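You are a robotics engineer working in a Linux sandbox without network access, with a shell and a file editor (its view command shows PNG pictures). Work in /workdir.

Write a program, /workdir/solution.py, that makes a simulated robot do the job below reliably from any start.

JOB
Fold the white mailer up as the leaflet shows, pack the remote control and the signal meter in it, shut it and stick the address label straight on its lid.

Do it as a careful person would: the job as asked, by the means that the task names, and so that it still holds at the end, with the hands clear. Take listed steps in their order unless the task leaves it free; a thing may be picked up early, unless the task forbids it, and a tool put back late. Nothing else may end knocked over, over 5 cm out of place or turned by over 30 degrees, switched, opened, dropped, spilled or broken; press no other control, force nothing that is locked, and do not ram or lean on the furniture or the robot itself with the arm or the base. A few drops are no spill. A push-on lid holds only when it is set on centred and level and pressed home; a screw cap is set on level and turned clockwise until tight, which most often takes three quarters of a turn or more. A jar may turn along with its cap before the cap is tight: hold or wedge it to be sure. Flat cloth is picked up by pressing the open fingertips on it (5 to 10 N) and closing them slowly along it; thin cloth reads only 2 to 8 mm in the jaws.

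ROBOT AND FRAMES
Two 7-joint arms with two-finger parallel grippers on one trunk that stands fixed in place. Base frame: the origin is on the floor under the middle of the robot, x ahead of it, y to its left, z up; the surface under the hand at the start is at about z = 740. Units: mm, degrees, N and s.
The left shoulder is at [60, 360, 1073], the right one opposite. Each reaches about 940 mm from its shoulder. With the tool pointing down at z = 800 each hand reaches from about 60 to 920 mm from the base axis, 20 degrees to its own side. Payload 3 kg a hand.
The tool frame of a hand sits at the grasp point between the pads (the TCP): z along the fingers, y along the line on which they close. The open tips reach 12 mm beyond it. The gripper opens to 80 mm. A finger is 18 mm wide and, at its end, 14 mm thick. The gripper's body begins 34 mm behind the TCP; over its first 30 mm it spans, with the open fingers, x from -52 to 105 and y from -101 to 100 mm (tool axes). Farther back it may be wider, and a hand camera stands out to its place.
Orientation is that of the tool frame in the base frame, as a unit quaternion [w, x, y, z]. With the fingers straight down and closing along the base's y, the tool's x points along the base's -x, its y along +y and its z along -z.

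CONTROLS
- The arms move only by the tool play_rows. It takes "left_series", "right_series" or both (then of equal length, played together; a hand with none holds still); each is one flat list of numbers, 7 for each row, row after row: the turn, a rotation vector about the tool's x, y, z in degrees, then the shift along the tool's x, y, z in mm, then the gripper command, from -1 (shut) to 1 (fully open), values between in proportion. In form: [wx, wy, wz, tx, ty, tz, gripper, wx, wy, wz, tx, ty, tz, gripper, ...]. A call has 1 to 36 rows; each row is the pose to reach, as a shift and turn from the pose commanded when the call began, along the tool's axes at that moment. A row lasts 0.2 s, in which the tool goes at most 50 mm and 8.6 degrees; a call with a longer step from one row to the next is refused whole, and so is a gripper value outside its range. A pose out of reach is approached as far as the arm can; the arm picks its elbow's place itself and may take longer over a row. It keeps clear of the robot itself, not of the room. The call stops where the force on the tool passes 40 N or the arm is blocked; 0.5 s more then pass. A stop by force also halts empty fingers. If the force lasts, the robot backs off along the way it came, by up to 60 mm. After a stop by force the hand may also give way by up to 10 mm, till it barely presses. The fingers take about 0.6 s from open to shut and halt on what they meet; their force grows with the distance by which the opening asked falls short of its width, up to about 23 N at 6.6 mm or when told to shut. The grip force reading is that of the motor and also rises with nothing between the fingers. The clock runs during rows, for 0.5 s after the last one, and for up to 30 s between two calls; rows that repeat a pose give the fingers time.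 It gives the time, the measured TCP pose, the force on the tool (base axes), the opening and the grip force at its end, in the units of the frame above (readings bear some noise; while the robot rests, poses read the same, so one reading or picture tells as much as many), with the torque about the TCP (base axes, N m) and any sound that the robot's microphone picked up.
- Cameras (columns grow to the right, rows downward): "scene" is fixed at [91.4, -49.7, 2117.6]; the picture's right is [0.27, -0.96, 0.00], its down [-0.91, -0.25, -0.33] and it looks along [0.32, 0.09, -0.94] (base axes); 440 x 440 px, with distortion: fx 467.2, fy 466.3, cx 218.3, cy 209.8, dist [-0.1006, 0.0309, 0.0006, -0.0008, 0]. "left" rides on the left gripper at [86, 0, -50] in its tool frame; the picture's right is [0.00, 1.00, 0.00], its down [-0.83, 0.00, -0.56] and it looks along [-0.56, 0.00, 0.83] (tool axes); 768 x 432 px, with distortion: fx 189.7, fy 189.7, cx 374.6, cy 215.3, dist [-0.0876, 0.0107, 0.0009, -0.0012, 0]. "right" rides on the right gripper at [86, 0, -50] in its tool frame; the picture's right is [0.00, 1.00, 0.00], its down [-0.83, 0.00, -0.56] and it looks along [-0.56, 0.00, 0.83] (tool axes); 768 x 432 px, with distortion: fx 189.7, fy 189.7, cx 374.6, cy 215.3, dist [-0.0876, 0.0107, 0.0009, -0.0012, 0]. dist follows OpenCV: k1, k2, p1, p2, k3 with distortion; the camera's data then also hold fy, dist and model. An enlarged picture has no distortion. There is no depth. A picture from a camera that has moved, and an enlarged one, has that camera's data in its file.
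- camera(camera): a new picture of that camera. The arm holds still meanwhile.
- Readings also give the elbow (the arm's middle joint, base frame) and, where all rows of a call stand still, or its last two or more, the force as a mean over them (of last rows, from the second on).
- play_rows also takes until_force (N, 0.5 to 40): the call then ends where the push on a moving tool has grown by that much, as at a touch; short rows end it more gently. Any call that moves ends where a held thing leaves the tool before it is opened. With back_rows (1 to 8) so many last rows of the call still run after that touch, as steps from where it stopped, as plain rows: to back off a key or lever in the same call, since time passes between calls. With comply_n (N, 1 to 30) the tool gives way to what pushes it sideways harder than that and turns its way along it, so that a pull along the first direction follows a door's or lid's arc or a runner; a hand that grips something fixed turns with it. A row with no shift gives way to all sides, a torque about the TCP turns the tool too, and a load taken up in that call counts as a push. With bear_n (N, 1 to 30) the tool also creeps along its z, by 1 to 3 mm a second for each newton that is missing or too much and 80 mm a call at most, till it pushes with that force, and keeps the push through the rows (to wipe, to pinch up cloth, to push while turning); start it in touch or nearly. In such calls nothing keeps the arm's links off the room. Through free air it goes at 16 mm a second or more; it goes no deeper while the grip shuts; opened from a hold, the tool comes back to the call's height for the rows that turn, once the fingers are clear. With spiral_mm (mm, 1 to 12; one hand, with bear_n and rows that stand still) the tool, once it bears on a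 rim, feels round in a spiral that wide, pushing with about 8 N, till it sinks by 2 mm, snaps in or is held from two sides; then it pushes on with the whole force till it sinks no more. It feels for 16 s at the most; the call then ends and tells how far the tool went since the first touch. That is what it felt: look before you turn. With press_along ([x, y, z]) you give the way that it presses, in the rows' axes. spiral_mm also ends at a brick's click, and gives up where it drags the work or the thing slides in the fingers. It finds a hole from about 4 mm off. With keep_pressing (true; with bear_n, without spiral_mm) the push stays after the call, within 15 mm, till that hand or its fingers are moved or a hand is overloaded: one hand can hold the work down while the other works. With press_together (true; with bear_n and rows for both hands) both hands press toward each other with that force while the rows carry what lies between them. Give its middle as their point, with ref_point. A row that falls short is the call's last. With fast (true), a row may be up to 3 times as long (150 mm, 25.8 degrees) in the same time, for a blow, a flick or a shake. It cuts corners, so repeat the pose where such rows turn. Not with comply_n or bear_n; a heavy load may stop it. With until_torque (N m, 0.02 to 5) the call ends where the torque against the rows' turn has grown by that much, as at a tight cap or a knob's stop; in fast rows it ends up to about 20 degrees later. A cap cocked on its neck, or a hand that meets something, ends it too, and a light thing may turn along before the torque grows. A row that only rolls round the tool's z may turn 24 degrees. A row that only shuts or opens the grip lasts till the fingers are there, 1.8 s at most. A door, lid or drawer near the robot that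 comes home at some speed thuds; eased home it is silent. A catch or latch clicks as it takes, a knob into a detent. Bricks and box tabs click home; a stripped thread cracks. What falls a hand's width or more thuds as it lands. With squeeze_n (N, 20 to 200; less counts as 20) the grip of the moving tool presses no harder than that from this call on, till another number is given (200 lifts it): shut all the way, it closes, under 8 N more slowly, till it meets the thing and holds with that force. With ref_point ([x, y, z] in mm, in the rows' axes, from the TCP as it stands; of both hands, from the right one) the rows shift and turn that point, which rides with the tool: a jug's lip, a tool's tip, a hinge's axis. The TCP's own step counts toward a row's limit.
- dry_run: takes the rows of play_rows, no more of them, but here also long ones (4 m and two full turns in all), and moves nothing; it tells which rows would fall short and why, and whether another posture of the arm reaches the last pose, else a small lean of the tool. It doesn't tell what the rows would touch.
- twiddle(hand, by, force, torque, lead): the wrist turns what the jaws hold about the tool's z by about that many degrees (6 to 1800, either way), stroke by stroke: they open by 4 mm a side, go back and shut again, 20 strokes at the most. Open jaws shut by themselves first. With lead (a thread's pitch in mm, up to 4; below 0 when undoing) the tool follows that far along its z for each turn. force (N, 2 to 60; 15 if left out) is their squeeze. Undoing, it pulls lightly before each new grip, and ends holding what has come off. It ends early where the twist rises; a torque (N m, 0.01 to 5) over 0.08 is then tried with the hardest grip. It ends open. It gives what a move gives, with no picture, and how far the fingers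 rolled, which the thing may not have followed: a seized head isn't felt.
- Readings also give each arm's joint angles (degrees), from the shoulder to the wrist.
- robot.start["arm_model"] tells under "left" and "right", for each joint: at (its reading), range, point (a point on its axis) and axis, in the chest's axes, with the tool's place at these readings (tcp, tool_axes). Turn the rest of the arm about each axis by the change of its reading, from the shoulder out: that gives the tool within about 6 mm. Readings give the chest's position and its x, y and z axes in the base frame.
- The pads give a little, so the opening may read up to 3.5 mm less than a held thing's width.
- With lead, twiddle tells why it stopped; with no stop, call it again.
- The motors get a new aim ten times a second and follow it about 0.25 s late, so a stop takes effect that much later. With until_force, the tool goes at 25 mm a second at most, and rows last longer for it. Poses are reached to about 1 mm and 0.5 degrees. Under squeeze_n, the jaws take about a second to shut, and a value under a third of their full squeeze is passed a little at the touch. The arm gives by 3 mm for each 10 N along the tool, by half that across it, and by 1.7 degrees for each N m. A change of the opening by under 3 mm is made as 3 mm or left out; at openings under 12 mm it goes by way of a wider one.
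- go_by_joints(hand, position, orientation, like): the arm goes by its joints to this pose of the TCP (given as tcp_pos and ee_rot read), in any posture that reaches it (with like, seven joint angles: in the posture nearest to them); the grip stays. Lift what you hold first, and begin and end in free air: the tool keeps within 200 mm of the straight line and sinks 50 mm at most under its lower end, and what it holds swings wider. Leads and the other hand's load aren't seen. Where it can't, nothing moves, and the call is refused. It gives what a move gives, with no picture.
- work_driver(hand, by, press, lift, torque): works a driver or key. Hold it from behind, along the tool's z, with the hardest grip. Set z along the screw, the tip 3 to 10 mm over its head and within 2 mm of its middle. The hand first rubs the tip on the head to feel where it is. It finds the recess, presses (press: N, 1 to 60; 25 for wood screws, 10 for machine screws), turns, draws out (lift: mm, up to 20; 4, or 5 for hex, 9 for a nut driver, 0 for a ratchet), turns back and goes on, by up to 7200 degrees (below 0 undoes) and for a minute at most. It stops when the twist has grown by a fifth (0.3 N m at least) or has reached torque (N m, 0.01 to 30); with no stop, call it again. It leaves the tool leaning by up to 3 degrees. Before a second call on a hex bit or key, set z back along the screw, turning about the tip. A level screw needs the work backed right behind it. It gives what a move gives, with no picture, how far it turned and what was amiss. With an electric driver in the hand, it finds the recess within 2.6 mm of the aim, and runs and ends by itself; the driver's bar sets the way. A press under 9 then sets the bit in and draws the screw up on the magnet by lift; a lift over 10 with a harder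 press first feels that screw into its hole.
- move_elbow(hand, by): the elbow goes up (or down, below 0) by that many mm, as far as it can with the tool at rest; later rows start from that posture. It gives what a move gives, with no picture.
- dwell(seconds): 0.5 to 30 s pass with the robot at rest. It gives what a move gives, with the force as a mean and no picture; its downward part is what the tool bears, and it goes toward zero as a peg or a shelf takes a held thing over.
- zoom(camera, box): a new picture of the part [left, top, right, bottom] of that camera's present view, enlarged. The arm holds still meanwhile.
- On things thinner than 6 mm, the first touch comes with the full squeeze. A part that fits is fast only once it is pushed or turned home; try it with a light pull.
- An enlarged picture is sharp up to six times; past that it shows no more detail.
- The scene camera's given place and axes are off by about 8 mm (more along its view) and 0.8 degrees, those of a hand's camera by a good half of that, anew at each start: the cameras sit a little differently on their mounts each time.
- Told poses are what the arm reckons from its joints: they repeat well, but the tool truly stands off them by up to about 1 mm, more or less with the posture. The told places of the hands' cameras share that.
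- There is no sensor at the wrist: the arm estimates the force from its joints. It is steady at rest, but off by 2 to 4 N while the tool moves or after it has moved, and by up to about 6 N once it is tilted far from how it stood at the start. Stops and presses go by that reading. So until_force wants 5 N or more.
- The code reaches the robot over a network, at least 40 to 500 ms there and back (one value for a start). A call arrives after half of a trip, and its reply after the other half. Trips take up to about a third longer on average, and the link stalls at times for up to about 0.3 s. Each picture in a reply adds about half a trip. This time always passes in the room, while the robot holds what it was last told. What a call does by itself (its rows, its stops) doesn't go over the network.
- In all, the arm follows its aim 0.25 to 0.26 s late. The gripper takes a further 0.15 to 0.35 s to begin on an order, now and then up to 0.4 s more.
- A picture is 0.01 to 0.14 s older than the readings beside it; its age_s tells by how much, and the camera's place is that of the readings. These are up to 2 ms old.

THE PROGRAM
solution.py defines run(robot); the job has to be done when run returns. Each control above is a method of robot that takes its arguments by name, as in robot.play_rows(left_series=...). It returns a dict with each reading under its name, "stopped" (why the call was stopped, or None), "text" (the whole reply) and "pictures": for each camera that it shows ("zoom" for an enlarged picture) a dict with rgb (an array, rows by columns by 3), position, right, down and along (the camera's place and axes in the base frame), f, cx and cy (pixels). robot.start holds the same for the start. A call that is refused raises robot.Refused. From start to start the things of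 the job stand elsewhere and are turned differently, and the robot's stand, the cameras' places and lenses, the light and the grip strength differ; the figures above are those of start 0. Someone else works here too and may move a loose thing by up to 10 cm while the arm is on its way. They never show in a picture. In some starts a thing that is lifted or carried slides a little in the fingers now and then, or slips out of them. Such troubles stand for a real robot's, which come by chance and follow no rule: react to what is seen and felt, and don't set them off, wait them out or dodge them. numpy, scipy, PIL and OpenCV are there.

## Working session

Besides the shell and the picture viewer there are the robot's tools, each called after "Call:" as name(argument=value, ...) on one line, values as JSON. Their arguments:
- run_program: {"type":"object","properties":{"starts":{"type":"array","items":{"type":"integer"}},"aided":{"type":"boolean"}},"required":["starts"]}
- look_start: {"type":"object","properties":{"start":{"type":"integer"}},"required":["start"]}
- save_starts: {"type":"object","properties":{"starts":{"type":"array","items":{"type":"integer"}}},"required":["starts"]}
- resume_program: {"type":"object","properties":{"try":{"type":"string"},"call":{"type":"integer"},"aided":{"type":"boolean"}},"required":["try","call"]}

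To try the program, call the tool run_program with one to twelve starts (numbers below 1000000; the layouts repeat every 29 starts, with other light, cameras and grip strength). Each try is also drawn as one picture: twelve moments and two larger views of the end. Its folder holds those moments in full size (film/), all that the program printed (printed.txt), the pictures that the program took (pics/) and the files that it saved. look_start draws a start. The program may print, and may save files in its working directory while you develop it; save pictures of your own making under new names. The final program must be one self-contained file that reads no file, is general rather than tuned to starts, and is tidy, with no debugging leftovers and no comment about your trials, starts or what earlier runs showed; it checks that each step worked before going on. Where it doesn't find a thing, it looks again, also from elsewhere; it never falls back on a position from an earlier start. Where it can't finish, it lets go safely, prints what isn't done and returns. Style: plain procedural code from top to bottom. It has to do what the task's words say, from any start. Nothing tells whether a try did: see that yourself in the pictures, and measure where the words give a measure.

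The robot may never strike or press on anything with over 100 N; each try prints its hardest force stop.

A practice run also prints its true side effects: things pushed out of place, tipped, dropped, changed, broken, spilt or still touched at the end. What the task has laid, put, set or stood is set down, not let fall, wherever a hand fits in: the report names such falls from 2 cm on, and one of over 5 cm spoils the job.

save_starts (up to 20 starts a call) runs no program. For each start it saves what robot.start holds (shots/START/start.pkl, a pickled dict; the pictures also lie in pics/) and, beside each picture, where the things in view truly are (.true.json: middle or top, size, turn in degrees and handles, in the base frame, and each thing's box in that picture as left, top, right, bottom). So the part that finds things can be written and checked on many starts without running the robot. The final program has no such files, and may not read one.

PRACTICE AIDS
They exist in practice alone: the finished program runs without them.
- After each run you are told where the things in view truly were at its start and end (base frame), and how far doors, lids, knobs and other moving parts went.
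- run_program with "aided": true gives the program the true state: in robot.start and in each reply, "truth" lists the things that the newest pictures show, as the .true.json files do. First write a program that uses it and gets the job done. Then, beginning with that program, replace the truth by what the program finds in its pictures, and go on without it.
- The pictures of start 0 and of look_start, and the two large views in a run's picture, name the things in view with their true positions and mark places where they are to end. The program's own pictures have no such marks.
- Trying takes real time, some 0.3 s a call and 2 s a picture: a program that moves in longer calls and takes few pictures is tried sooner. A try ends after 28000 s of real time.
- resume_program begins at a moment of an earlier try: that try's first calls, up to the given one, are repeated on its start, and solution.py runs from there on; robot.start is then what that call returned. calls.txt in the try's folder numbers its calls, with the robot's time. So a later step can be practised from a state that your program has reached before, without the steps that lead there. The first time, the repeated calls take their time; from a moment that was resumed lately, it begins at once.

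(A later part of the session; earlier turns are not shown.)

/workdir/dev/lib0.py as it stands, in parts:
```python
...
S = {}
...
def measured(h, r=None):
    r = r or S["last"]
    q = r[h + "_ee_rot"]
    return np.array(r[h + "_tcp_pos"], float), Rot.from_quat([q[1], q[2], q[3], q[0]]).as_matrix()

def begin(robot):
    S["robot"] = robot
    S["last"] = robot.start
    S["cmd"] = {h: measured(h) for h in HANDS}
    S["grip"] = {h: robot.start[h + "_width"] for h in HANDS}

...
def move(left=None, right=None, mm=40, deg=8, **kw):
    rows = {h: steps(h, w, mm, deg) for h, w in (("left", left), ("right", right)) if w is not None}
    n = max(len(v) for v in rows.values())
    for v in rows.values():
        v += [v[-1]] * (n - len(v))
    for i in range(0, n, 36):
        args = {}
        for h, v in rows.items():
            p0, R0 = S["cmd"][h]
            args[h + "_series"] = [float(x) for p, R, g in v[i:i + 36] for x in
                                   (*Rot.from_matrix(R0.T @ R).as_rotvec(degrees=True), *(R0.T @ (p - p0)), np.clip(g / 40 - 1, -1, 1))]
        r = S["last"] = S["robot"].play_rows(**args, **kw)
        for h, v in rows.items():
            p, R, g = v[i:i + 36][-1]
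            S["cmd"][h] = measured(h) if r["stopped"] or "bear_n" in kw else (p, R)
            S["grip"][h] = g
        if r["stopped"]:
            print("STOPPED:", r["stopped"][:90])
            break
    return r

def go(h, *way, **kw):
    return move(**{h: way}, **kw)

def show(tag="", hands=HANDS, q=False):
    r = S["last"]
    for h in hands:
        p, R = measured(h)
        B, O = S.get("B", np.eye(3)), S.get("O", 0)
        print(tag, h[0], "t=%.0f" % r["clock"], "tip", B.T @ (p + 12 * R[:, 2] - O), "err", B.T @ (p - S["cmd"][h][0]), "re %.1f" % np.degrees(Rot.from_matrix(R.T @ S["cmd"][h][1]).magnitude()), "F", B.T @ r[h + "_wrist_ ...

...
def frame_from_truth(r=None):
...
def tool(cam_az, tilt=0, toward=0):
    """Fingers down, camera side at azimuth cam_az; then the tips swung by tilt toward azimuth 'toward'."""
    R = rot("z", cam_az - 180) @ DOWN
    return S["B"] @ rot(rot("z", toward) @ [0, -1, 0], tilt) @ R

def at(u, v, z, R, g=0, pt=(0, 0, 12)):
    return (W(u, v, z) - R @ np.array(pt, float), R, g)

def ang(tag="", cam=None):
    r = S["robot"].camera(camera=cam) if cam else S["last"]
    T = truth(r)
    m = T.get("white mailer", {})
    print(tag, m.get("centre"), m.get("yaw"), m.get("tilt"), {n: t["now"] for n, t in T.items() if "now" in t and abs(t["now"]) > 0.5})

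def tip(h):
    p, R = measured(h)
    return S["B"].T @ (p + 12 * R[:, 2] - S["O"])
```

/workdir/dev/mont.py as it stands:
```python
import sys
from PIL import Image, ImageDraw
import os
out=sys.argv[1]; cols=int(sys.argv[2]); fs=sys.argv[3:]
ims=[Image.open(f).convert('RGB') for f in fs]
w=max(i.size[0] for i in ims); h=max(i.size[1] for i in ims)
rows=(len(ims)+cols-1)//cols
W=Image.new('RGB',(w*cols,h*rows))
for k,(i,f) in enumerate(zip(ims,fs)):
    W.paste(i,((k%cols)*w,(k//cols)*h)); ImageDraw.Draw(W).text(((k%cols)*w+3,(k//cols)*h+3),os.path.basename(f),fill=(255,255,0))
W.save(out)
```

Call:
run_program(starts=[1], aided=true)

```text
start 1: the program ran to its end; ended at 57 s after 41 calls; force stops 0; side effects: none; picture: runs/010_start1/film.png
truly, at the start (base frame, mm): white mailer middle [376.0, -50.0, 741.0], turned -88.0 degrees; remote control middle [443.0, 286.0, 748.0], turned -112.0 degrees; white mailer inside top [380.0, -50.0, 743.0], turned -88.0 degrees; signal meter middle [667.0, 296.0, 748.0], turned -174.0 degrees; address label middle [560.0, -399.0, 815.0], turned -82.0 degrees; label feeder middle [601.0, -393.0, 777.0], turned -82.0 degrees; white mailer right lid wing middle [540.0, -151.0, 741.0], turned to 0.0 degrees (shut 90.0, open 0.0); white mailer right back ear middle [459.0, -162.0, 741.0], turned to 0.0 degrees (shut 90.0, open 0.0); leaflet middle [790.0, -65.0, 873.0], turned -85.0 degrees; white mailer right inner wall middle [381.0, -240.0, 741.0], turned to -0.0 degrees (shut 90.0, open 0.0); white mailer right wall top middle [380.0, -208.0, 741.0], turned to -0.0 degrees (shut 90.0, open 0.0); white mailer left lid wing middle [534.0, 61.0, 741.0], turned to 0.0 degrees (shut 90.0, open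 0.0); white mailer right outer wall middle [380.0, -175.0, 741.0], turned to -0.0 degrees (shut 90.0, open 0.0); white mailer tuck flap middle [612.0, -43.0, 741.0], turned to -0.0 degrees (shut 90.0, open 0.0); white mailer lid middle [537.0, -45.0, 741.0], turned to -0.0 degrees (shut 90.0, open 0.0); white mailer left back ear middle [453.0, 67.0, 741.0], turned to 0.0 degrees (shut 90.0, open 0.0)
truly, at the end (base frame, mm): white mailer middle [376.0, -50.0, 741.0], turned -88.0 degrees; remote control middle [443.0, 286.0, 748.0], turned -112.0 degrees; white mailer inside top [380.0, -50.0, 743.0], turned -88.0 degrees; signal meter middle [667.0, 296.0, 748.0], turned -174.0 degrees; address label middle [560.0, -399.0, 815.0], turned -82.0 degrees; white mailer left front ear middle [294.0, 63.0, 741.0], turned to -0.0 degrees (shut 90.0, open 0.0); white mailer right back ear middle [459.0, -162.0, 741.0], turned to 0.0 degrees (shut 90.0, open 0.0); white mailer front wall middle [295.0, -52.0, 741.0], turned to 0.0 degrees (shut 90.0, open 0.0); white mailer back wall middle [457.0, -48.0, 741.0], turned to -0.0 degrees (shut 90.0, open 0.0); white mailer right lid wing middle [540.0, -151.0, 741.0], turned to 0.0 degrees (shut 90.0, open 0.0); white mailer lid middle [537.0, -45.0, 741.0], turned to -0.0 degrees (shut 90.0, open 0.0); white mailer right outer wall middle [380.0, -175.0, 741.0], turned to -0.0 degrees (shut 90.0, open 0.0); white mailer right wall top middle [380.0, -208.0, 741.0], turned to -0.0 degrees (shut 90.0, open 0.0); white mailer left outer wall middle [373.0, 76.0, 741.0], turned to -0.0 degrees (shut 90.0, open 0.0); white mailer left wall top middle [372.0, 109.0, 741.0], turned to -0.0 degrees (shut 90.0, open 0.0); white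 mailer right inner wall middle [381.0, -240.0, 741.0], turned to -0.0 degrees (shut 90.0, open 0.0)
truly, parts that move: white mailer right lid wing turns from 90 (shut) to 0 (open) degrees: 0 at the start, 0 to 0 on the way, 0 at the end; white mailer right back ear turns from 90 (shut) to 0 (open) degrees: 0 at the start, 0 to 0 on the way, 0 at the end; white mailer right inner wall turns from 90 (shut) to 0 (open) degrees: -0 at the start, -0 to -0 on the way, -0 at the end; white mailer right wall top turns from 90 (shut) to 0 (open) degrees: -0 at the start, -0 to -0 on the way, -0 at the end; white mailer left lid wing turns from 90 (shut) to 0 (open) degrees: 0 at the start, 0 to 0 on the way, 0 at the end; white mailer right outer wall turns from 90 (shut) to 0 (open) degrees: -0 at the start, -0 to -0 on the way, -0 at the end; white mailer tuck flap turns from 90 (shut) to 0 (open) degrees: -0 at the start, -0 to -0 on the way, -0 at the end; white mailer lid turns from 90 (shut) to 0 (open) degrees: -0 at the start, -0 to -0 on the way, -0 at the end
frame [376. -50. 741.] -88.49256424122504
 l t=7 tip [-104.8 -134.9  122.4] err [-79.8   0.1 112.4] re 0.2 F [0.  0.7 1.8] w 0.0 [ 39  -9  24 164   9  25 -35]
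 r t=7 tip [ 77.1  87.1 175.9] err [ 74.4  50.9 161.3] re 49.1 F [-0.5 -1.4  0.1] w 80.0 [ 98  62 -83 112  47 100 119]
 l t=8 tip [-105.2 -130.2  112.4] err [-80.2  -0.2 112.4] re 0.2 F [-0.4 -0.4  2. ] w 0.0 
 r t=8 tip [ 74.1  85.4 162.9] err [ 71.4  49.2 161.3] re 49.1 F [ 0.4 -0.6  0.5] w 80.0 
 l t=11 tip [-104.4 -123.   112.6] err [-79.4  -8.5 112.6] re 0.2 F [-0.2  0.   0.7] w 0.0 
off 12.51360773569428
 l t=12 tip [-104.8 -129.   112.6] err [-79.8  -8.  112.6] re 0.2 F [-0.4  0.1  0.3] w 0.0 
0 [376.0, -50.0, 741.0] -88.0 0 {}
 l t=13 tip [-104.6 -129.4  116.2] err [-79.5  -8.6 111.4] re 0.2 F [-0.1 -0.6  1.3] w 0.0 
5 [376.0, -50.0, 741.0] -88.0 0 {}
 l t=14 tip [-104.7 -129.4  116.1] err [-79.6  -9.2 106.5] re 0.2 F [-0.1 -0.6  1.4] w 0.0 
10 [376.0, -50.0, 741.0] -88.0 0 {}
 l t=15 tip [-104.7 -129.4  116.2] err [-79.6 -11.8  97.4] re 0.2 F [-0.2 -0.7  1.4] w 0.0 
20 [376.0, -50.0, 741.0] -88.0 0 {}
 l t=16 tip [-104.7 -129.4  116.2] err [-79.6 -16.   88.7] re 0.2 F [-0.2 -0.7  1.3] w 0.0 
30 [376.0, -50.0, 741.0] -88.0 0 {}
 l t=18 tip [-104.7 -129.4  116.2] err [-79.6 -21.7  80.9] re 0.2 F [-0.2 -0.6  1.3] w 0.0 
40 [376.0, -50.0, 741.0] -88.0 0 {}
 l t=19 tip [-104.7 -129.4  116.2] err [-79.6 -28.7  74.2] re 0.2 F [-0.2 -0.6  1.4] w 0.0 
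50 [376.0, -50.0, 741.0] -88.0 0 {}
 l t=20 tip [-104.7 -129.4  116.2] err [-79.6 -36.9  68.8] re 0.2 F [-0.2 -0.6  1.4] w 0.0 
60 [376.0, -50.0, 741.0] -88.0 0 {}
 l t=21 tip [-104.5 -124.8  114.1] err [-79.5 -47.3  74.1] re 0.2 F [-0.1 -0.4  1.9] w 0.0 
in [376.0, -50.0, 741.0] -88.0 0 {}
 l t=23 tip [-105.1 -114.5  103.7] err [-80.1 -47.5  73.7] re 0.3 F [-0.3  0.4  1.3] w 0.0 
90 [376.0, -50.0, 741.0] -88.0 0 {}
released [376.0, -50.0, 741.0] -88.0 0 {}
 l t=29 tip [-104.9 -109.9  103.3] err [-79.9 -50.9  73.3] re 0.2 F [-0.4 -1.7  1.4] w 0.0 
105 [376.0, -50.0, 741.0] -88.0 0 {}
released [376.0, -50.0, 741.0] -88.0 0 {}
 l t=36 tip [-104.6 -108.8  101.8] err [-79.6 -59.1  71.8] re 0.3 F [-0.7 -0.4  0.5] w 0.0 
120 [376.0, -50.0, 741.0] -88.0 0 {}
released [376.0, -50.0, 741.0] -88.0 0 {}
 l t=43 tip [-105.4 -107.   101.2] err [-80.4 -70.   71.2] re 0.3 F [0.9 0.3 1.4] w 0.0 
135 [376.0, -50.0, 741.0] -88.0 0 {}
released [376.0, -50.0, 741.0] -88.0 0 {}
later [376.0, -50.0, 741.0] -88.0 0 {}
 [376.0, -50.0, 741.0] -88.0 0 {}
```

```bash
cd /workdir/dev; python3 - <<'EOF'
s=open('lib0.py').read()
s=s.replace('''        if r["stopped"]:
            print("STOPPED:", r["stopped"][:90])
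            break
''','''        extra = {k: v for k, v in r.items() if not k.startswith(("left_", "right_", "chest", "left joints", "right joints")) and k not in ("stopped", "text", "clock", "truth", "pictures")}
        if extra: print("NOTE", str(extra)[:400])
        if r["stopped"]:
            print("STOPPED:", r["stopped"][:90])
            break
        if any(np.linalg.norm(measured(h)[0] - S["cmd"][h][0]) > 12 for h in rows):
            print(r["text"]); raise SystemExit
''')
open('lib0.py','w').write(s)
EOF
cat > e4.py <<'EOF'
def run(robot):
    begin(robot)
    frame_from_truth()
    Rr = tool(0, 25, 180); Rl = tool(180, 0, 0)
    U = -45
    move(left=[at(U - 100, -135, 150, Rl)], right=[at(20, 5, 150, Rr, 60)])
    move(left=[at(U, -135, 10, Rl)], right=[at(20, 5, 15, Rr, 60)]); show(q=True)
    move(left=[at(U, -130, 0., Rl)], right=[at(20, 5, -2, Rr, 60)], mm=4); show()
    r = go("left", at(U, -110.5 - 14 + 10, 0., Rl), mm=1, until_force=5); show("", ["left"])
    off = -tip("left")[1] - 110.5
    print("off", off)
    L = 59 - 2
    for a in (0, 5, 10, 20, 30, 40, 50, 60):
        r = go("left", at(U, -51.5 - L * np.cos(np.radians(a)) - off, L * np.sin(np.radians(a)) - a / 30, Rl), mm=3); show("", ["left"]); ang(a, "left")
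    go("left", at(U, -51.5 - 14 - 12, 40, Rl), mm=4); show("", ["left"]); ang("in", "left")
    for a in (90, 105, 120, 135):
        z = 30
        go("left", at(U, -51.5 - 14 - 1.5 + z * np.tan(np.radians(a - 90)), z, Rl), mm=4); show("", ["left"]); ang(a, "left")
        go("left", at(U, -51.5 - 14 - 58, z - 10, Rl), mm=8); ang("released", "left")
    robot.dwell(seconds=10); ang("later", "left")
    ang("", "scene")
EOF
cat lib0.py e4.py > ../solution.py
```

```text
(no output)
```

Call:
run_program(starts=[1], aided=true)

```text
start 1: the program ran to its end; ended at 28 s after 27 calls; force stops 0; side effects: mailer is still touched; picture: runs/011_start1/film.png
truly, at the start (base frame, mm): white mailer middle [376.0, -50.0, 741.0], turned -88.0 degrees; remote control middle [443.0, 286.0, 748.0], turned -112.0 degrees; white mailer inside top [380.0, -50.0, 743.0], turned -88.0 degrees; signal meter middle [667.0, 296.0, 748.0], turned -174.0 degrees; address label middle [560.0, -399.0, 815.0], turned -82.0 degrees; label feeder middle [601.0, -393.0, 777.0], turned -82.0 degrees; white mailer right lid wing middle [540.0, -151.0, 741.0], turned to 0.0 degrees (shut 90.0, open 0.0); white mailer right back ear middle [459.0, -162.0, 741.0], turned to 0.0 degrees (shut 90.0, open 0.0); leaflet middle [790.0, -65.0, 873.0], turned -85.0 degrees; white mailer right inner wall middle [381.0, -240.0, 741.0], turned to -0.0 degrees (shut 90.0, open 0.0); white mailer right wall top middle [380.0, -208.0, 741.0], turned to -0.0 degrees (shut 90.0, open 0.0); white mailer left lid wing middle [534.0, 61.0, 741.0], turned to 0.0 degrees (shut 90.0, open 0.0); white mailer right outer wall middle [380.0, -175.0, 741.0], turned to -0.0 degrees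 (shut 90.0, open 0.0); white mailer tuck flap middle [612.0, -43.0, 741.0], turned to -0.0 degrees (shut 90.0, open 0.0); white mailer lid middle [537.0, -45.0, 741.0], turned to -0.0 degrees (shut 90.0, open 0.0); white mailer left back ear middle [453.0, 67.0, 741.0], turned to 0.0 degrees (shut 90.0, open 0.0)
truly, at the end (base frame, mm): white mailer middle [378.0, -50.0, 741.0], turned -89.0 degrees; remote control middle [443.0, 286.0, 748.0], turned -112.0 degrees; white mailer inside top [382.0, -50.0, 743.0], turned -89.0 degrees; signal meter middle [667.0, 296.0, 748.0], turned -174.0 degrees; white mailer front wall middle [298.0, -52.0, 742.0], turned to 0.8 degrees (shut 90.0, open 0.0); white mailer left front ear middle [297.0, 63.0, 742.0], turned to 0.0 degrees (shut 90.0, open 0.0); white mailer back wall middle [460.0, -49.0, 741.0], turned to -0.0 degrees (shut 90.0, open 0.0); white mailer right outer wall middle [381.0, -176.0, 742.0], turned to 0.0 degrees (shut 90.0, open 0.0); white mailer left outer wall middle [376.0, 75.0, 742.0], turned to 0.0 degrees (shut 90.0, open 0.0); white mailer right back ear middle [460.0, -164.0, 742.0], turned to 0.0 degrees (shut 90.0, open 0.0); white mailer right front ear middle [301.0, -167.0, 742.0], turned to 0.0 degrees (shut 90.0, open 0.0); white mailer right wall top middle [381.0, -209.0, 742.0], turned to -0.0 degrees (shut 90.0, open 0.0); white mailer left wall top middle [376.0, 108.0, 742.0], turned to -0.0 degrees (shut 90.0, open 0.0); white mailer lid middle [539.0, -47.0, 741.0], turned to 0.0 degrees (shut 90.0, open 0.0); white mailer left back ear middle [456.0, 66.0, 742.0], turned to 0.0 degrees (shut 90.0, open 0.0); white mailer right inner wall middle [382.0, -241.0, 742.0], turned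 to -0.0 degrees (shut 90.0, open 0.0)
truly, parts that move: white mailer right lid wing turns from 90 (shut) to 0 (open) degrees: 0 at the start, 0 to 0 on the way, 0 at the end; white mailer right back ear turns from 90 (shut) to 0 (open) degrees: 0 at the start, 0 to 0 on the way, 0 at the end; white mailer right inner wall turns from 90 (shut) to 0 (open) degrees: -0 at the start, -0 to -0 on the way, -0 at the end; white mailer right wall top turns from 90 (shut) to 0 (open) degrees: -0 at the start, -0 to -0 on the way, -0 at the end; white mailer left lid wing turns from 90 (shut) to 0 (open) degrees: 0 at the start, 0 to 0 on the way, 0 at the end; white mailer right outer wall turns from 90 (shut) to 0 (open) degrees: -0 at the start, -0 to -0 on the way, 0 at the end; white mailer tuck flap turns from 90 (shut) to 0 (open) degrees: -0 at the start, -0 to -0 on the way, -0 at the end; white mailer lid turns from 90 (shut) to 0 (open) degrees: -0 at the start, -0 to -0 on the way, 0 at the end
  4.7] err [ 0.6 -0.4 -0.1] re 0.1 F [-0.3  0.7  0.6] w 0.0 
5 [378.0, -50.0, 741.0] -89.0 0 {'front wall': 0.8}
 l t=12 tip [ -45.2 -119.9    9.3] err [-0.2  0.6 -0.3] re 0.1 F [-0.8  0.9  0.8] w 0.0 
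10 [378.0, -50.0, 741.0] -89.0 0 {'front wall': 0.8}
 l t=13 tip [ -44.9 -117.6   18.9] err [0.1 0.4 0.1] re 0.1 F [ 0.1 -0.5  1. ] w 0.0 
20 [378.0, -50.0, 741.0] -89.0 0 {'front wall': 0.8}
 l t=15 tip [ -44.9 -113.6   28.1] err [0.1 0.2 0.6] re 0.2 F [-0.4  1.   1.2] w 0.0 
30 [378.0, -50.0, 741.0] -89.0 0 {'front wall': 0.8}
 l t=16 tip [ -45.1 -107.6   35.3] err [-0.1  0.5 -0. ] re 0.2 F [ 0.7 -0.1  1.6] w 0.0 
40 [378.0, -50.0, 741.0] -89.0 0 {'front wall': 0.8}
 l t=18 tip [ -44.6 -101.1   41.7] err [ 0.4 -0.1 -0.3] re 0.1 F [-0.4 -0.5  1.8] w 0.0 
50 [378.0, -50.0, 741.0] -89.0 0 {'front wall': 0.8}
 l t=19 tip [-45.3 -93.   46.9] err [-0.3 -0.1 -0.5] re 0.1 F [-0.5 -0.1  1.8] w 0.0 
60 [378.0, -50.0, 741.0] -89.0 0 {'front wall': 0.8}
 l t=21 tip [-44.8 -77.8  40.1] err [ 0.2 -0.3  0.1] re 0.1 F [ 0.2 -0.1  1.9] w 0.0 
in [378.0, -50.0, 741.0] -89.0 0 {'front wall': 0.8}
NOTE {'left hand out of reach, approached as far as the arm can': 'row 3 (row 3: the arm would meet the other arm; short by 4.0 mm and 0.0 degrees)'}
 l t=22 tip [-44.8 -72.9  34.6] err [ 0.3 -5.9  4.6] re 0.1 F [ 0.5 -0.1  1.8] w 0.0 
90 [378.0, -50.0, 741.0] -89.0 0 {'front wall': 0.8}
released [378.0, -50.0, 741.0] -89.0 0 {'front wall': 0.8}
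NOTE {'left hand out of reach, approached as far as the arm can': 'row 16 (row 16: the arm would meet the other arm; short by 4.0 mm and 0.0 degrees)'}
clock: 28.2
left_tcp_pos: [302.9, -6.8, 786.0]
left_ee_rot: [0.0, 0.698, 0.716, 0.001]
left_wrist_force: [0.1, 0.3, 0.4]
left_wrist_torque: [-0.14, -0.13, 0.18]
left_width: 0.0
left_finger_force: 31.6
left_joint angles: [33.1, 20.3, 18.7, 146.4, -24.7, 15.7, -14.0]
left_elbow: [199.1, 238.0, 1342.0]
left hand out of reach, approached as far as the arm can: row 16 (row 16: the arm would meet the other arm; short by 4.0 mm and 0.0 degrees)
right_tcp_pos: [381.6, -75.8, 758.0]
right_ee_rot: [-0.152, 0.7, -0.681, -0.154]
right_wrist_force: [-0.7, 0.3, -0.2]
right_wrist_torque: [-0.06, 0.09, 0.01]
right_width: 60.0
right_finger_force: 0.2
right_joint angles: [32.4, 24.4, 11.2, 141.6, 99.3, 14.3, -147.2]
right_elbow: [224.1, -237.1, 1327.1]
left joints allow a turn about the tool's z of: [10.0, 0.0]
chest position: [-0.1, 0.0, 1073.0]
chest axes: [[1.0, 0.0, 0.0], [0.0, 1.0, 0.0], [0.0, 0.0, 1.0]]
```

```bash
cd /workdir; head -c 1800 runs/011_start1/printed.txt;  python3 dev/mont.py pics/m.png 2 $(ls runs/011_start1/pics/*.png | grep -v 000_ | head -2) runs/011_start1/film/0[59]*
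```

```text
frame [376. -50. 741.] -88.49256424122504
 l t=5 tip [ -45.  -135.8    9.7] err [ 0.  -0.9 -0.3] re 0.3 F [0.  0.3 2.6] w 0.0 [ 47  22  11 150 -27   9  -4]
 r t=5 tip [20.8  5.4 14.9] err [ 0.8  0.3 -0.1] re 0.3 F [ 0.6 -0.  -2. ] w 60.0 [  32   23   11  142   98   14 -145]
 l t=6 tip [ -44.8 -130.4    0.3] err [ 0.3 -0.4  0.3] re 0.1 F [0.1 0.9 1.1] w 0.0 
 r t=6 tip [20.7  5.2  6.7] err [0.7 0.1 8.7] re 0.3 F [ 1.  -5.3 26.6] w 60.0 
NOTE {'stopped in row 10 (left hand)': "the force on the tool changed by as much as was asked; the commanded pose now lies on the row's line, as far along as the tool got"}
STOPPED: stopped in row 10 (left hand): the force on the tool changed by as much as was asked; the 
 l t=9 tip [ -44.8 -123.4    0.5] err [0. 0. 0.] re 0.0 F [-0.5  0.2  0.9] w 0.0 
off 12.947950397331098
 l t=10 tip [ -44.3 -121.4    0.1] err [0.7 0.1 0.1] re 0.1 F [-4.4 -1.6  5.3] w 0.0 
0 [378.0, -50.0, 741.0] -89.0 0 {}
 l t=11 tip [ -44.4 -121.7    4.7] err [ 0.6 -0.4 -0.1] re 0.1 F [-0.3  0.7  0.6] w 0.0 
5 [378.0, -50.0, 741.0] -89.0 0 {'front wall': 0.8}
 l t=12 tip [ -45.2 -119.9    9.3] err [-0.2  0.6 -0.3] re 0.1 F [-0.8  0.9  0.8] w 0.0 
10 [378.0, -50.0, 741.0] -89.0 0 {'front wall': 0.8}
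 l t=13 tip [ -44.9 -117.6   18.9] err [0.1 0.4 0.1] re 0.1 F [ 0.1 -0.5  1. ] w 0.0 
20 [378.0, -50.0, 741.0] -89.0 0 {'front wall': 0.8}
 l t=15 tip [ -44.9 -113.6   28.1] err [0.1 0.2 0.6] re 0.2 F [-0.4  1.   1.2] w 0.0 
30 [378.0, -50.0, 741.0] -89.0 0 {'front wall': 0.8}
 l t=16 tip [ -45.1 -107.6   35.3] err [-0.1  0.5 -0. ] re 0.2 F [ 0.7 -0.1  1.6] w 0.0 
40 [378.0, -50.0, 741.0] -89.0 0 {'front wall': 0.8}
 l t=18 tip [ -44.6 -101.1   41.7] err [ 0.4 -0.1 -0.3] re 0.1 F [-0.4 -0.5  1.8] w 0.0 
50 [378.0, -50.0, 741.0] -89.0 0 {'front wall': 0.8}
 l t=19 tip [-45
```

View /workdir/pics/m.png

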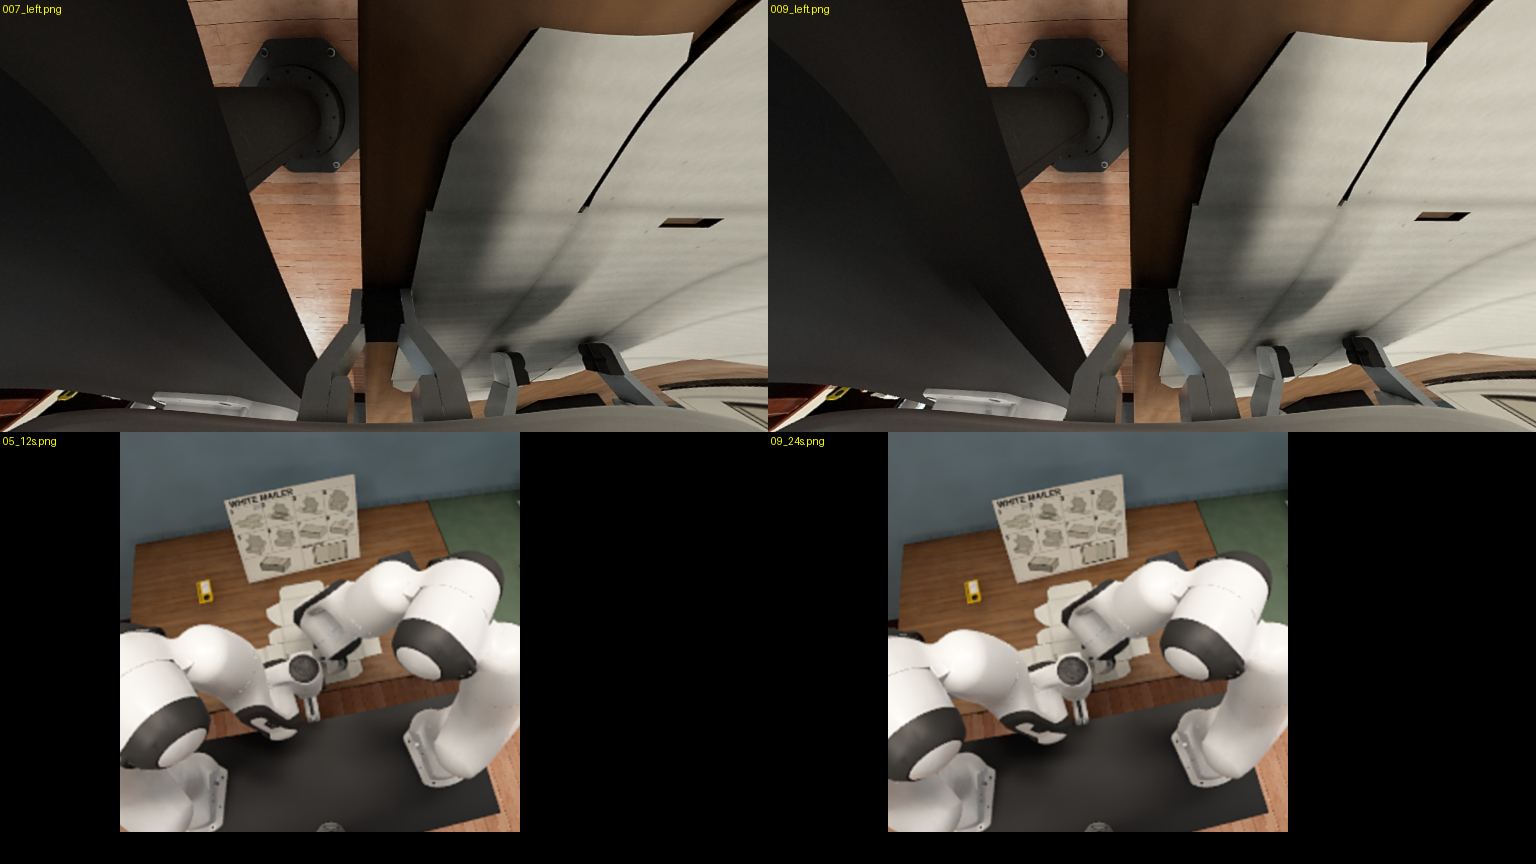

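```bash
cd /workdir/dev; cat >> lib0.py <<'EOF'

def press(h, n, rows=6, **kw):
    p, R = S["cmd"][h]
    return go(h, *[(p, R)] * rows, bear_n=n, keep_pressing=True, **kw)
EOF
cat > e4.py <<'EOF'
def run(robot):
    begin(robot)
    frame_from_truth()
    Rr = tool(0, 25, 180); Rl = tool(180, 0, 0)
    U = -45
    move(left=[at(U - 100, -135, 150, Rl)], right=[at(35, 5, 150, Rr, 60)])
    move(left=[at(U, -135, 10, Rl)], right=[at(35, 5, 15, Rr, 60)]); show(q=True)
    move(left=[at(U, -130, 0., Rl)], right=[at(35, 5, 7, Rr, 60)], mm=4); show()
    press("right", 20, press_along=list(Rr.T @ [0, 0, -1.])); show()
    r = go("left", at(U, -110.5 - 14 + 10, 0., Rl), mm=1, until_force=5); show("")
    off = -tip("left")[1] - 110.5
    print("off", off)
    L = 59 - 2
    for a in (0, 5, 10, 20, 30, 40, 50, 60):
        r = go("left", at(U, -51.5 - L * np.cos(np.radians(a)) - off, L * np.sin(np.radians(a)) - a / 30, Rl), mm=3); show("", ["left"]); ang(a, "left")
    go("left", at(U, -51.5 - 14 - 12, 40, Rl), mm=4); show("", ["left"]); ang("in", "left")
    for a in (90, 105, 120, 135):
        z = 30
        go("left", at(U, -51.5 - 14 - 1.5 + z * np.tan(np.radians(a - 90)), z, Rl), mm=4); show("", ["left"]); ang(a, "left")
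        go("left", at(U, -51.5 - 14 - 58, z - 10, Rl), mm=8); ang("released", "left")
    robot.dwell(seconds=10); ang("later", "left")
    ang("", "scene")
EOF
cat lib0.py e4.py > ../solution.py
```

```text
(no output)
```

Call:
run_program(starts=[1], aided=true)

```text
start 1: the program ran to its end; ended at 59 s after 42 calls; force stops 0; side effects: mailer is still touched; picture: runs/012_start1/film.png
truly, at the start (base frame, mm): white mailer middle [376.0, -50.0, 741.0], turned -88.0 degrees; remote control middle [443.0, 286.0, 748.0], turned -112.0 degrees; white mailer inside top [380.0, -50.0, 743.0], turned -88.0 degrees; signal meter middle [667.0, 296.0, 748.0], turned -174.0 degrees; address label middle [560.0, -399.0, 815.0], turned -82.0 degrees; label feeder middle [601.0, -393.0, 777.0], turned -82.0 degrees; white mailer right lid wing middle [540.0, -151.0, 741.0], turned to 0.0 degrees (shut 90.0, open 0.0); white mailer right back ear middle [459.0, -162.0, 741.0], turned to 0.0 degrees (shut 90.0, open 0.0); leaflet middle [790.0, -65.0, 873.0], turned -85.0 degrees; white mailer right inner wall middle [381.0, -240.0, 741.0], turned to -0.0 degrees (shut 90.0, open 0.0); white mailer right wall top middle [380.0, -208.0, 741.0], turned to -0.0 degrees (shut 90.0, open 0.0); white mailer left lid wing middle [534.0, 61.0, 741.0], turned to 0.0 degrees (shut 90.0, open 0.0); white mailer right outer wall middle [380.0, -175.0, 741.0], turned to -0.0 degrees (shut 90.0, open 0.0); white mailer tuck flap middle [612.0, -43.0, 741.0], turned to -0.0 degrees (shut 90.0, open 0.0); white mailer lid middle [537.0, -45.0, 741.0], turned to -0.0 degrees (shut 90.0, open 0.0); white mailer left back ear middle [453.0, 67.0, 741.0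], turned to 0.0 degrees (shut 90.0, open 0.0)
truly, at the end (base frame, mm): white mailer middle [378.0, -50.0, 741.0], turned -89.0 degrees; remote control middle [443.0, 286.0, 748.0], turned -112.0 degrees; white mailer inside top [382.0, -50.0, 743.0], turned -89.0 degrees; signal meter middle [667.0, 296.0, 748.0], turned -174.0 degrees; white mailer front wall middle [297.0, -51.0, 742.0], turned to 0.0 degrees (shut 90.0, open 0.0); white mailer right outer wall middle [380.0, -175.0, 742.0], turned to 0.0 degrees (shut 90.0, open 0.0); white mailer back wall middle [459.0, -48.0, 742.0], turned to 0.0 degrees (shut 90.0, open 0.0); white mailer left front ear middle [297.0, 64.0, 742.0], turned to 0.0 degrees (shut 90.0, open 0.0); white mailer right back ear middle [460.0, -163.0, 742.0], turned to 0.0 degrees (shut 90.0, open 0.0); white mailer right front ear middle [300.0, -166.0, 742.0], turned to 0.0 degrees (shut 90.0, open 0.0); white mailer right wall top middle [381.0, -208.0, 742.0], turned to -0.0 degrees (shut 90.0, open 0.0); white mailer right inner wall middle [381.0, -240.0, 742.0], turned to -0.0 degrees (shut 90.0, open 0.0); white mailer left outer wall middle [376.0, 76.0, 742.0], turned to 0.0 degrees (shut 90.0, open 0.0); white mailer lid middle [539.0, -47.0, 742.0], turned to -0.0 degrees (shut 90.0, open 0.0); white mailer right lid wing middle [541.0, -153.0, 742.0], turned to 0.0 degrees (shut 90.0, open 0.0); white mailer left back ear middle [456.0, 67.0, 742.0], turned to 0.0 degrees (shut 90.0, open 0.0)
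truly, parts that move: white mailer right lid wing turns from 90 (shut) to 0 (open) degrees: 0 at the start, 0 to 0 on the way, 0 at the end; white mailer right back ear turns from 90 (shut) to 0 (open) degrees: 0 at the start, 0 to 0 on the way, 0 at the end; white mailer right inner wall turns from 90 (shut) to 0 (open) degrees: -0 at the start, -0 to -0 on the way, -0 at the end; white mailer right wall top turns from 90 (shut) to 0 (open) degrees: -0 at the start, -0 to -0 on the way, -0 at the end; white mailer left lid wing turns from 90 (shut) to 0 (open) degrees: 0 at the start, 0 to 0 on the way, 0 at the end; white mailer right outer wall turns from 90 (shut) to 0 (open) degrees: -0 at the start, -0 to -0 on the way, 0 at the end; white mailer tuck flap turns from 90 (shut) to 0 (open) degrees: -0 at the start, -0 to -0 on the way, -0 at the end; white mailer lid turns from 90 (shut) to 0 (open) degrees: -0 at the start, -0 to -0 on the way, -0 at the end
w 59.9 
NOTE {'stopped in row 10 (left hand)': "the force on the tool changed by as much as was asked; the commanded pose now lies on the row's line, as far along as the tool got"}
STOPPED: stopped in row 10 (left hand): the force on the tool changed by as much as was asked; the 
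 l t=10 tip [ -44.6 -123.7    1. ] err [0. 0. 0.] re 0.0 F [-0.4  0.4  0.5] w 0.0 
 r t=10 tip [35.4  5.1  6.8] err [0.  0.  0.1] re 0.2 F [ 1.  -3.4 18.5] w 60.0 
off 13.153579485393408
 l t=11 tip [ -44.7 -123.     0.6] err [ 0.2 -1.4  0.6] re 0.1 F [ 0.3 -3.6  3.1] w 0.0 
0 [376.0, -50.0, 741.0] -89.0 0 {}
 l t=12 tip [ -45.3 -122.4    3.6] err [-0.3 -0.9 -1.2] re 0.1 F [-0.3 -2.3 -0.9] w 0.0 
5 [377.0, -50.0, 741.0] -89.0 0 {'front wall': 3.1}
 l t=13 tip [ -45.3 -121.6    8.4] err [-0.3 -0.8 -1.2] re 0.2 F [ 0.4 -3.9 -1.5] w 0.0 
10 [377.0, -50.0, 741.0] -89.0 0 {'front wall': 7.8}
 l t=15 tip [ -44.8 -117.9   18.6] err [ 0.2  0.4 -0.2] re 0.1 F [-0.3  0.4  1.5] w 0.0 
20 [378.0, -50.0, 741.0] -89.0 0 {}
 l t=16 tip [ -44.8 -113.7   27.3] err [ 0.2  0.4 -0.2] re 0.1 F [ 0.5 -0.6  1.3] w 0.0 
30 [378.0, -50.0, 741.0] -89.0 0 {}
 l t=18 tip [ -45.3 -108.2   34.4] err [-0.4  0.2 -0.9] re 0.1 F [-0.5 -0.7  1.1] w 0.0 
40 [378.0, -50.0, 741.0] -89.0 0 {}
 l t=19 tip [ -44.8 -101.2   41.6] err [ 0.2  0.1 -0.4] re 0.1 F [-0.1  0.2  1.6] w 0.0 
50 [378.0, -50.0, 741.0] -89.0 0 {}
 l t=21 tip [-45.  -93.3  47.1] err [ 0.  -0.1 -0.3] re 0.1 F [-0.1  0.2  1.6] w 0.0 
60 [378.0, -50.0, 741.0] -89.0 0 {}
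 l t=22 tip [-45.2 -77.6  39.6] err [-0.3 -0.  -0.4] re 0.1 F [-0.1 -0.2  2.6] w 0.0 
in [378.0, -50.0, 741.0] -89.0 0 {}
 l t=24 tip [-45.5 -67.4  29.3] err [-0.5 -0.4 -0.7] re 0.1 F [ 0.9 -0.2  1.5] w 0.0 
90 [378.0, -50.0, 741.0] -89.0 0 {}
released [378.0, -50.0, 741.0] -89.0 0 {}
 l t=30 tip [-45.3 -59.6  29.5] err [-0.3 -0.7 -0.5] re 0.1 F [-0.7 -0.3  1.5] w 0.0 
105 [378.0, -50.0, 741.0] -89.0 0 {}
released [378.0, -50.0, 741.0] -89.0 0 {}
 l t=37 tip [-44.8 -49.7  29.4] err [ 0.2  0.  -0.6] re 0.1 F [0.1 0.3 2.3] w 0.0 
120 [378.0, -50.0, 741.0] -89.0 0 {}
released [378.0, -50.0, 741.0] -89.0 0 {}
NOTE {'left hand out of reach, approached as far as the arm can': 'row 21 (row 21: the arm would meet the other arm; short by 5.0 mm and 0.0 degrees)'}
 l t=45 tip [-44.6 -46.3  28.2] err [ 0.4 -9.2 -1.8] re 0.1 F [-0.5 -0.1  1. ] w 0.0 
135 [378.0, -50.0, 741.0] -89.0 0 {}
released [378.0, -50.0, 741.0] -89.0 0 {}
later [378.0, -50.0, 741.0] -89.0 0 {}
 [378.0, -50.0, 741.0] -89.0 0 {}
```

```bash
cd /workdir; cat $(ls -d runs/* | tail -1)/printed.txt | cut -c1-220
```

```text
frame [376. -50. 741.] -88.49256424122504
 l t=5 tip [ -45.2 -135.6   10. ] err [-0.2 -0.6  0. ] re 0.2 F [ 0.3 -1.2  1.6] w 0.0 [ 47  22  11 150 -27   9  -4]
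 r t=5 tip [35.1  5.5 14.4] err [ 0.1  0.4 -0.6] re 0.3 F [-0.6 -1.6 -0.9] w 60.0 [  32   22   10  144   97   16 -146]
 l t=6 tip [ -44.6 -130.3    0.3] err [ 0.4 -0.3  0.3] re 0.2 F [ 1.1 -0.4  1.6] w 0.0 
 r t=6 tip [35.4  5.1  7.1] err [0.4 0.  0.1] re 0.3 F [-0.  -0.4  1.9] w 59.9 
 l t=8 tip [ -44.8 -130.6    0.3] err [ 0.1 -0.7  0.3] re 0.2 F [ 0.8 -0.4  1.5] w 0.0 
 r t=8 tip [35.4  5.1  6.7] err [0. 0. 0.] re 0.0 F [ 1.  -3.9 21.2] w 59.9 
NOTE {'stopped in row 10 (left hand)': "the force on the tool changed by as much as was asked; the commanded pose now lies on the row's line, as far along as the tool got"}
STOPPED: stopped in row 10 (left hand): the force on the tool changed by as much as was asked; the 
 l t=10 tip [ -44.6 -123.7    1. ] err [0. 0. 0.] re 0.0 F [-0.4  0.4  0.5] w 0.0 
 r t=10 tip [35.4  5.1  6.8] err [0.  0.  0.1] re 0.2 F [ 1.  -3.4 18.5] w 60.0 
off 13.153579485393408
 l t=11 tip [ -44.7 -123.     0.6] err [ 0.2 -1.4  0.6] re 0.1 F [ 0.3 -3.6  3.1] w 0.0 
0 [376.0, -50.0, 741.0] -89.0 0 {}
 l t=12 tip [ -45.3 -122.4    3.6] err [-0.3 -0.9 -1.2] re 0.1 F [-0.3 -2.3 -0.9] w 0.0 
5 [377.0, -50.0, 741.0] -89.0 0 {'front wall': 3.1}
 l t=13 tip [ -45.3 -121.6    8.4] err [-0.3 -0.8 -1.2] re 0.2 F [ 0.4 -3.9 -1.5] w 0.0 
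10 [377.0, -50.0, 741.0] -89.0 0 {'front wall': 7.8}
 l t=15 tip [ -44.8 -117.9   18.6] err [ 0.2  0.4 -0.2] re 0.1 F [-0.3  0.4  1.5] w 0.0 
20 [378.0, -50.0, 741.0] -89.0 0 {}
 l t=16 tip [ -44.8 -113.7   27.3] err [ 0.2  0.4 -0.2] re 0.1 F [ 0.5 -0.6  1.3] w 0.0 
30 [378.0, -50.0, 741.0] -89.0 0 {}
 l t=18 tip [ -45.3 -108.2   34.4] err [-0.4  0.2 -0.9] re 0.1 F [-0.5 -0.7  1.1] w 0.0 
40 [378.0, -50.0, 741.0] -89.0 0 {}
 l t=19 tip [ -44.8 -101.2   41.6] err [ 0.2  0.1 -0.4] re 0.1 F [-0.1  0.2  1.6] w 0.0 
50 [378.0, -50.0, 741.0] -89.0 0 {}
 l t=21 tip [-45.  -93.3  47.1] err [ 0.  -0.1 -0.3] re 0.1 F [-0.1  0.2  1.6] w 0.0 
60 [378.0, -50.0, 741.0] -89.0 0 {}
 l t=22 tip [-45.2 -77.6  39.6] err [-0.3 -0.  -0.4] re 0.1 F [-0.1 -0.2  2.6] w 0.0 
in [378.0, -50.0, 741.0] -89.0 0 {}
 l t=24 tip [-45.5 -67.4  29.3] err [-0.5 -0.4 -0.7] re 0.1 F [ 0.9 -0.2  1.5] w 0.0 
90 [378.0, -50.0, 741.0] -89.0 0 {}
released [378.0, -50.0, 741.0] -89.0 0 {}
 l t=30 tip [-45.3 -59.6  29.5] err [-0.3 -0.7 -0.5] re 0.1 F [-0.7 -0.3  1.5] w 0.0 
105 [378.0, -50.0, 741.0] -89.0 0 {}
released [378.0, -50.0, 741.0] -89.0 0 {}
 l t=37 tip [-44.8 -49.7  29.4] err [ 0.2  0.  -0.6] re 0.1 F [0.1 0.3 2.3] w 0.0 
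120 [378.0, -50.0, 741.0] -89.0 0 {}
released [378.0, -50.0, 741.0] -89.0 0 {}
NOTE {'left hand out of reach, approached as far as the arm can': 'row 21 (row 21: the arm would meet the other arm; short by 5.0 mm and 0.0 degrees)'}
 l t=45 tip [-44.6 -46.3  28.2] err [ 0.4 -9.2 -1.8] re 0.1 F [-0.5 -0.1  1. ] w 0.0 
135 [378.0, -50.0, 741.0] -89.0 0 {}
released [378.0, -50.0, 741.0] -89.0 0 {}
later [378.0, -50.0, 741.0] -89.0 0 {}
 [378.0, -50.0, 741.0] -89.0 0 {}
```

```bash
cd /workdir/dev; sed -i 's/if extra: print("NOTE", str(extra)\[:400\])/extra = {k: v for k, v in extra.items() if not k.startswith("stopped")}\n        if extra: print("NOTE", str(extra)[:300])/; s/print("STOPPED:", r\["stopped"\]\[:90\])/print("STOPPED:", r["stopped"][:70])/' lib0.py
cat > e4.py <<'EOF'
def run(robot):
    begin(robot)
    frame_from_truth()
    Rr = tool(90, 20, -90); Rl = tool(180, 0, 0)
    U = -25
    move(left=[at(U - 100, -135, 150, Rl)], right=[at(100, 45, 200, tool(0), 0), at(U, 45, 150, Rr, 0)])
    move(left=[at(U, -135, 10, Rl)], right=[at(U, 45, 15, Rr, 0)]); show(q=True)
    move(left=[at(U, -130, 0., Rl)], right=[at(U, 45, 6, Rr, 0)], mm=4)
    press("right", 25, press_along=list(Rr.T @ [0, 0, -1.]))
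    r = go("left", at(U, -110.5 - 14 + 10, 0., Rl), mm=1, until_force=5); show("")
    off = -tip("left")[1] - 110.5
    print("off", off)
    L = 59 - 3
    for a in (0, 5, 10, 20, 30, 40, 50, 60):
        r = go("left", at(U, -51.5 - L * np.cos(np.radians(a)) - off, L * np.sin(np.radians(a)) - a / 30, Rl), mm=3); show("", ["left"]); ang(a, "left")
    go("left", at(U, -51.5 - 14 - 12, 40, Rl), mm=4); show("", ["left"]); ang("in", "left")
    go("right", at(U, 45, 30, Rr), at(100, 45, 50, tool(0, 20, 180)), at(70, 30, 5, tool(0, 20, 180)))
    press("right", 20, press_along=list(Rr.T @ [0, 0, -1.]))
    for a in (90, 105, 120, 135):
        z = 30
        go("left", at(U, -51.5 - 14 - 1.5 + z * np.tan(np.radians(a - 90)), z, Rl), mm=4); show("", ["left"]); ang(a, "left")
        go("left", at(U, -51.5 - 14 - 58, z - 10, Rl), mm=8); ang("released", "left")
    robot.dwell(seconds=10); ang("later", "left")
EOF
cat lib0.py e4.py > ../solution.py
```

```text
(no output)
```

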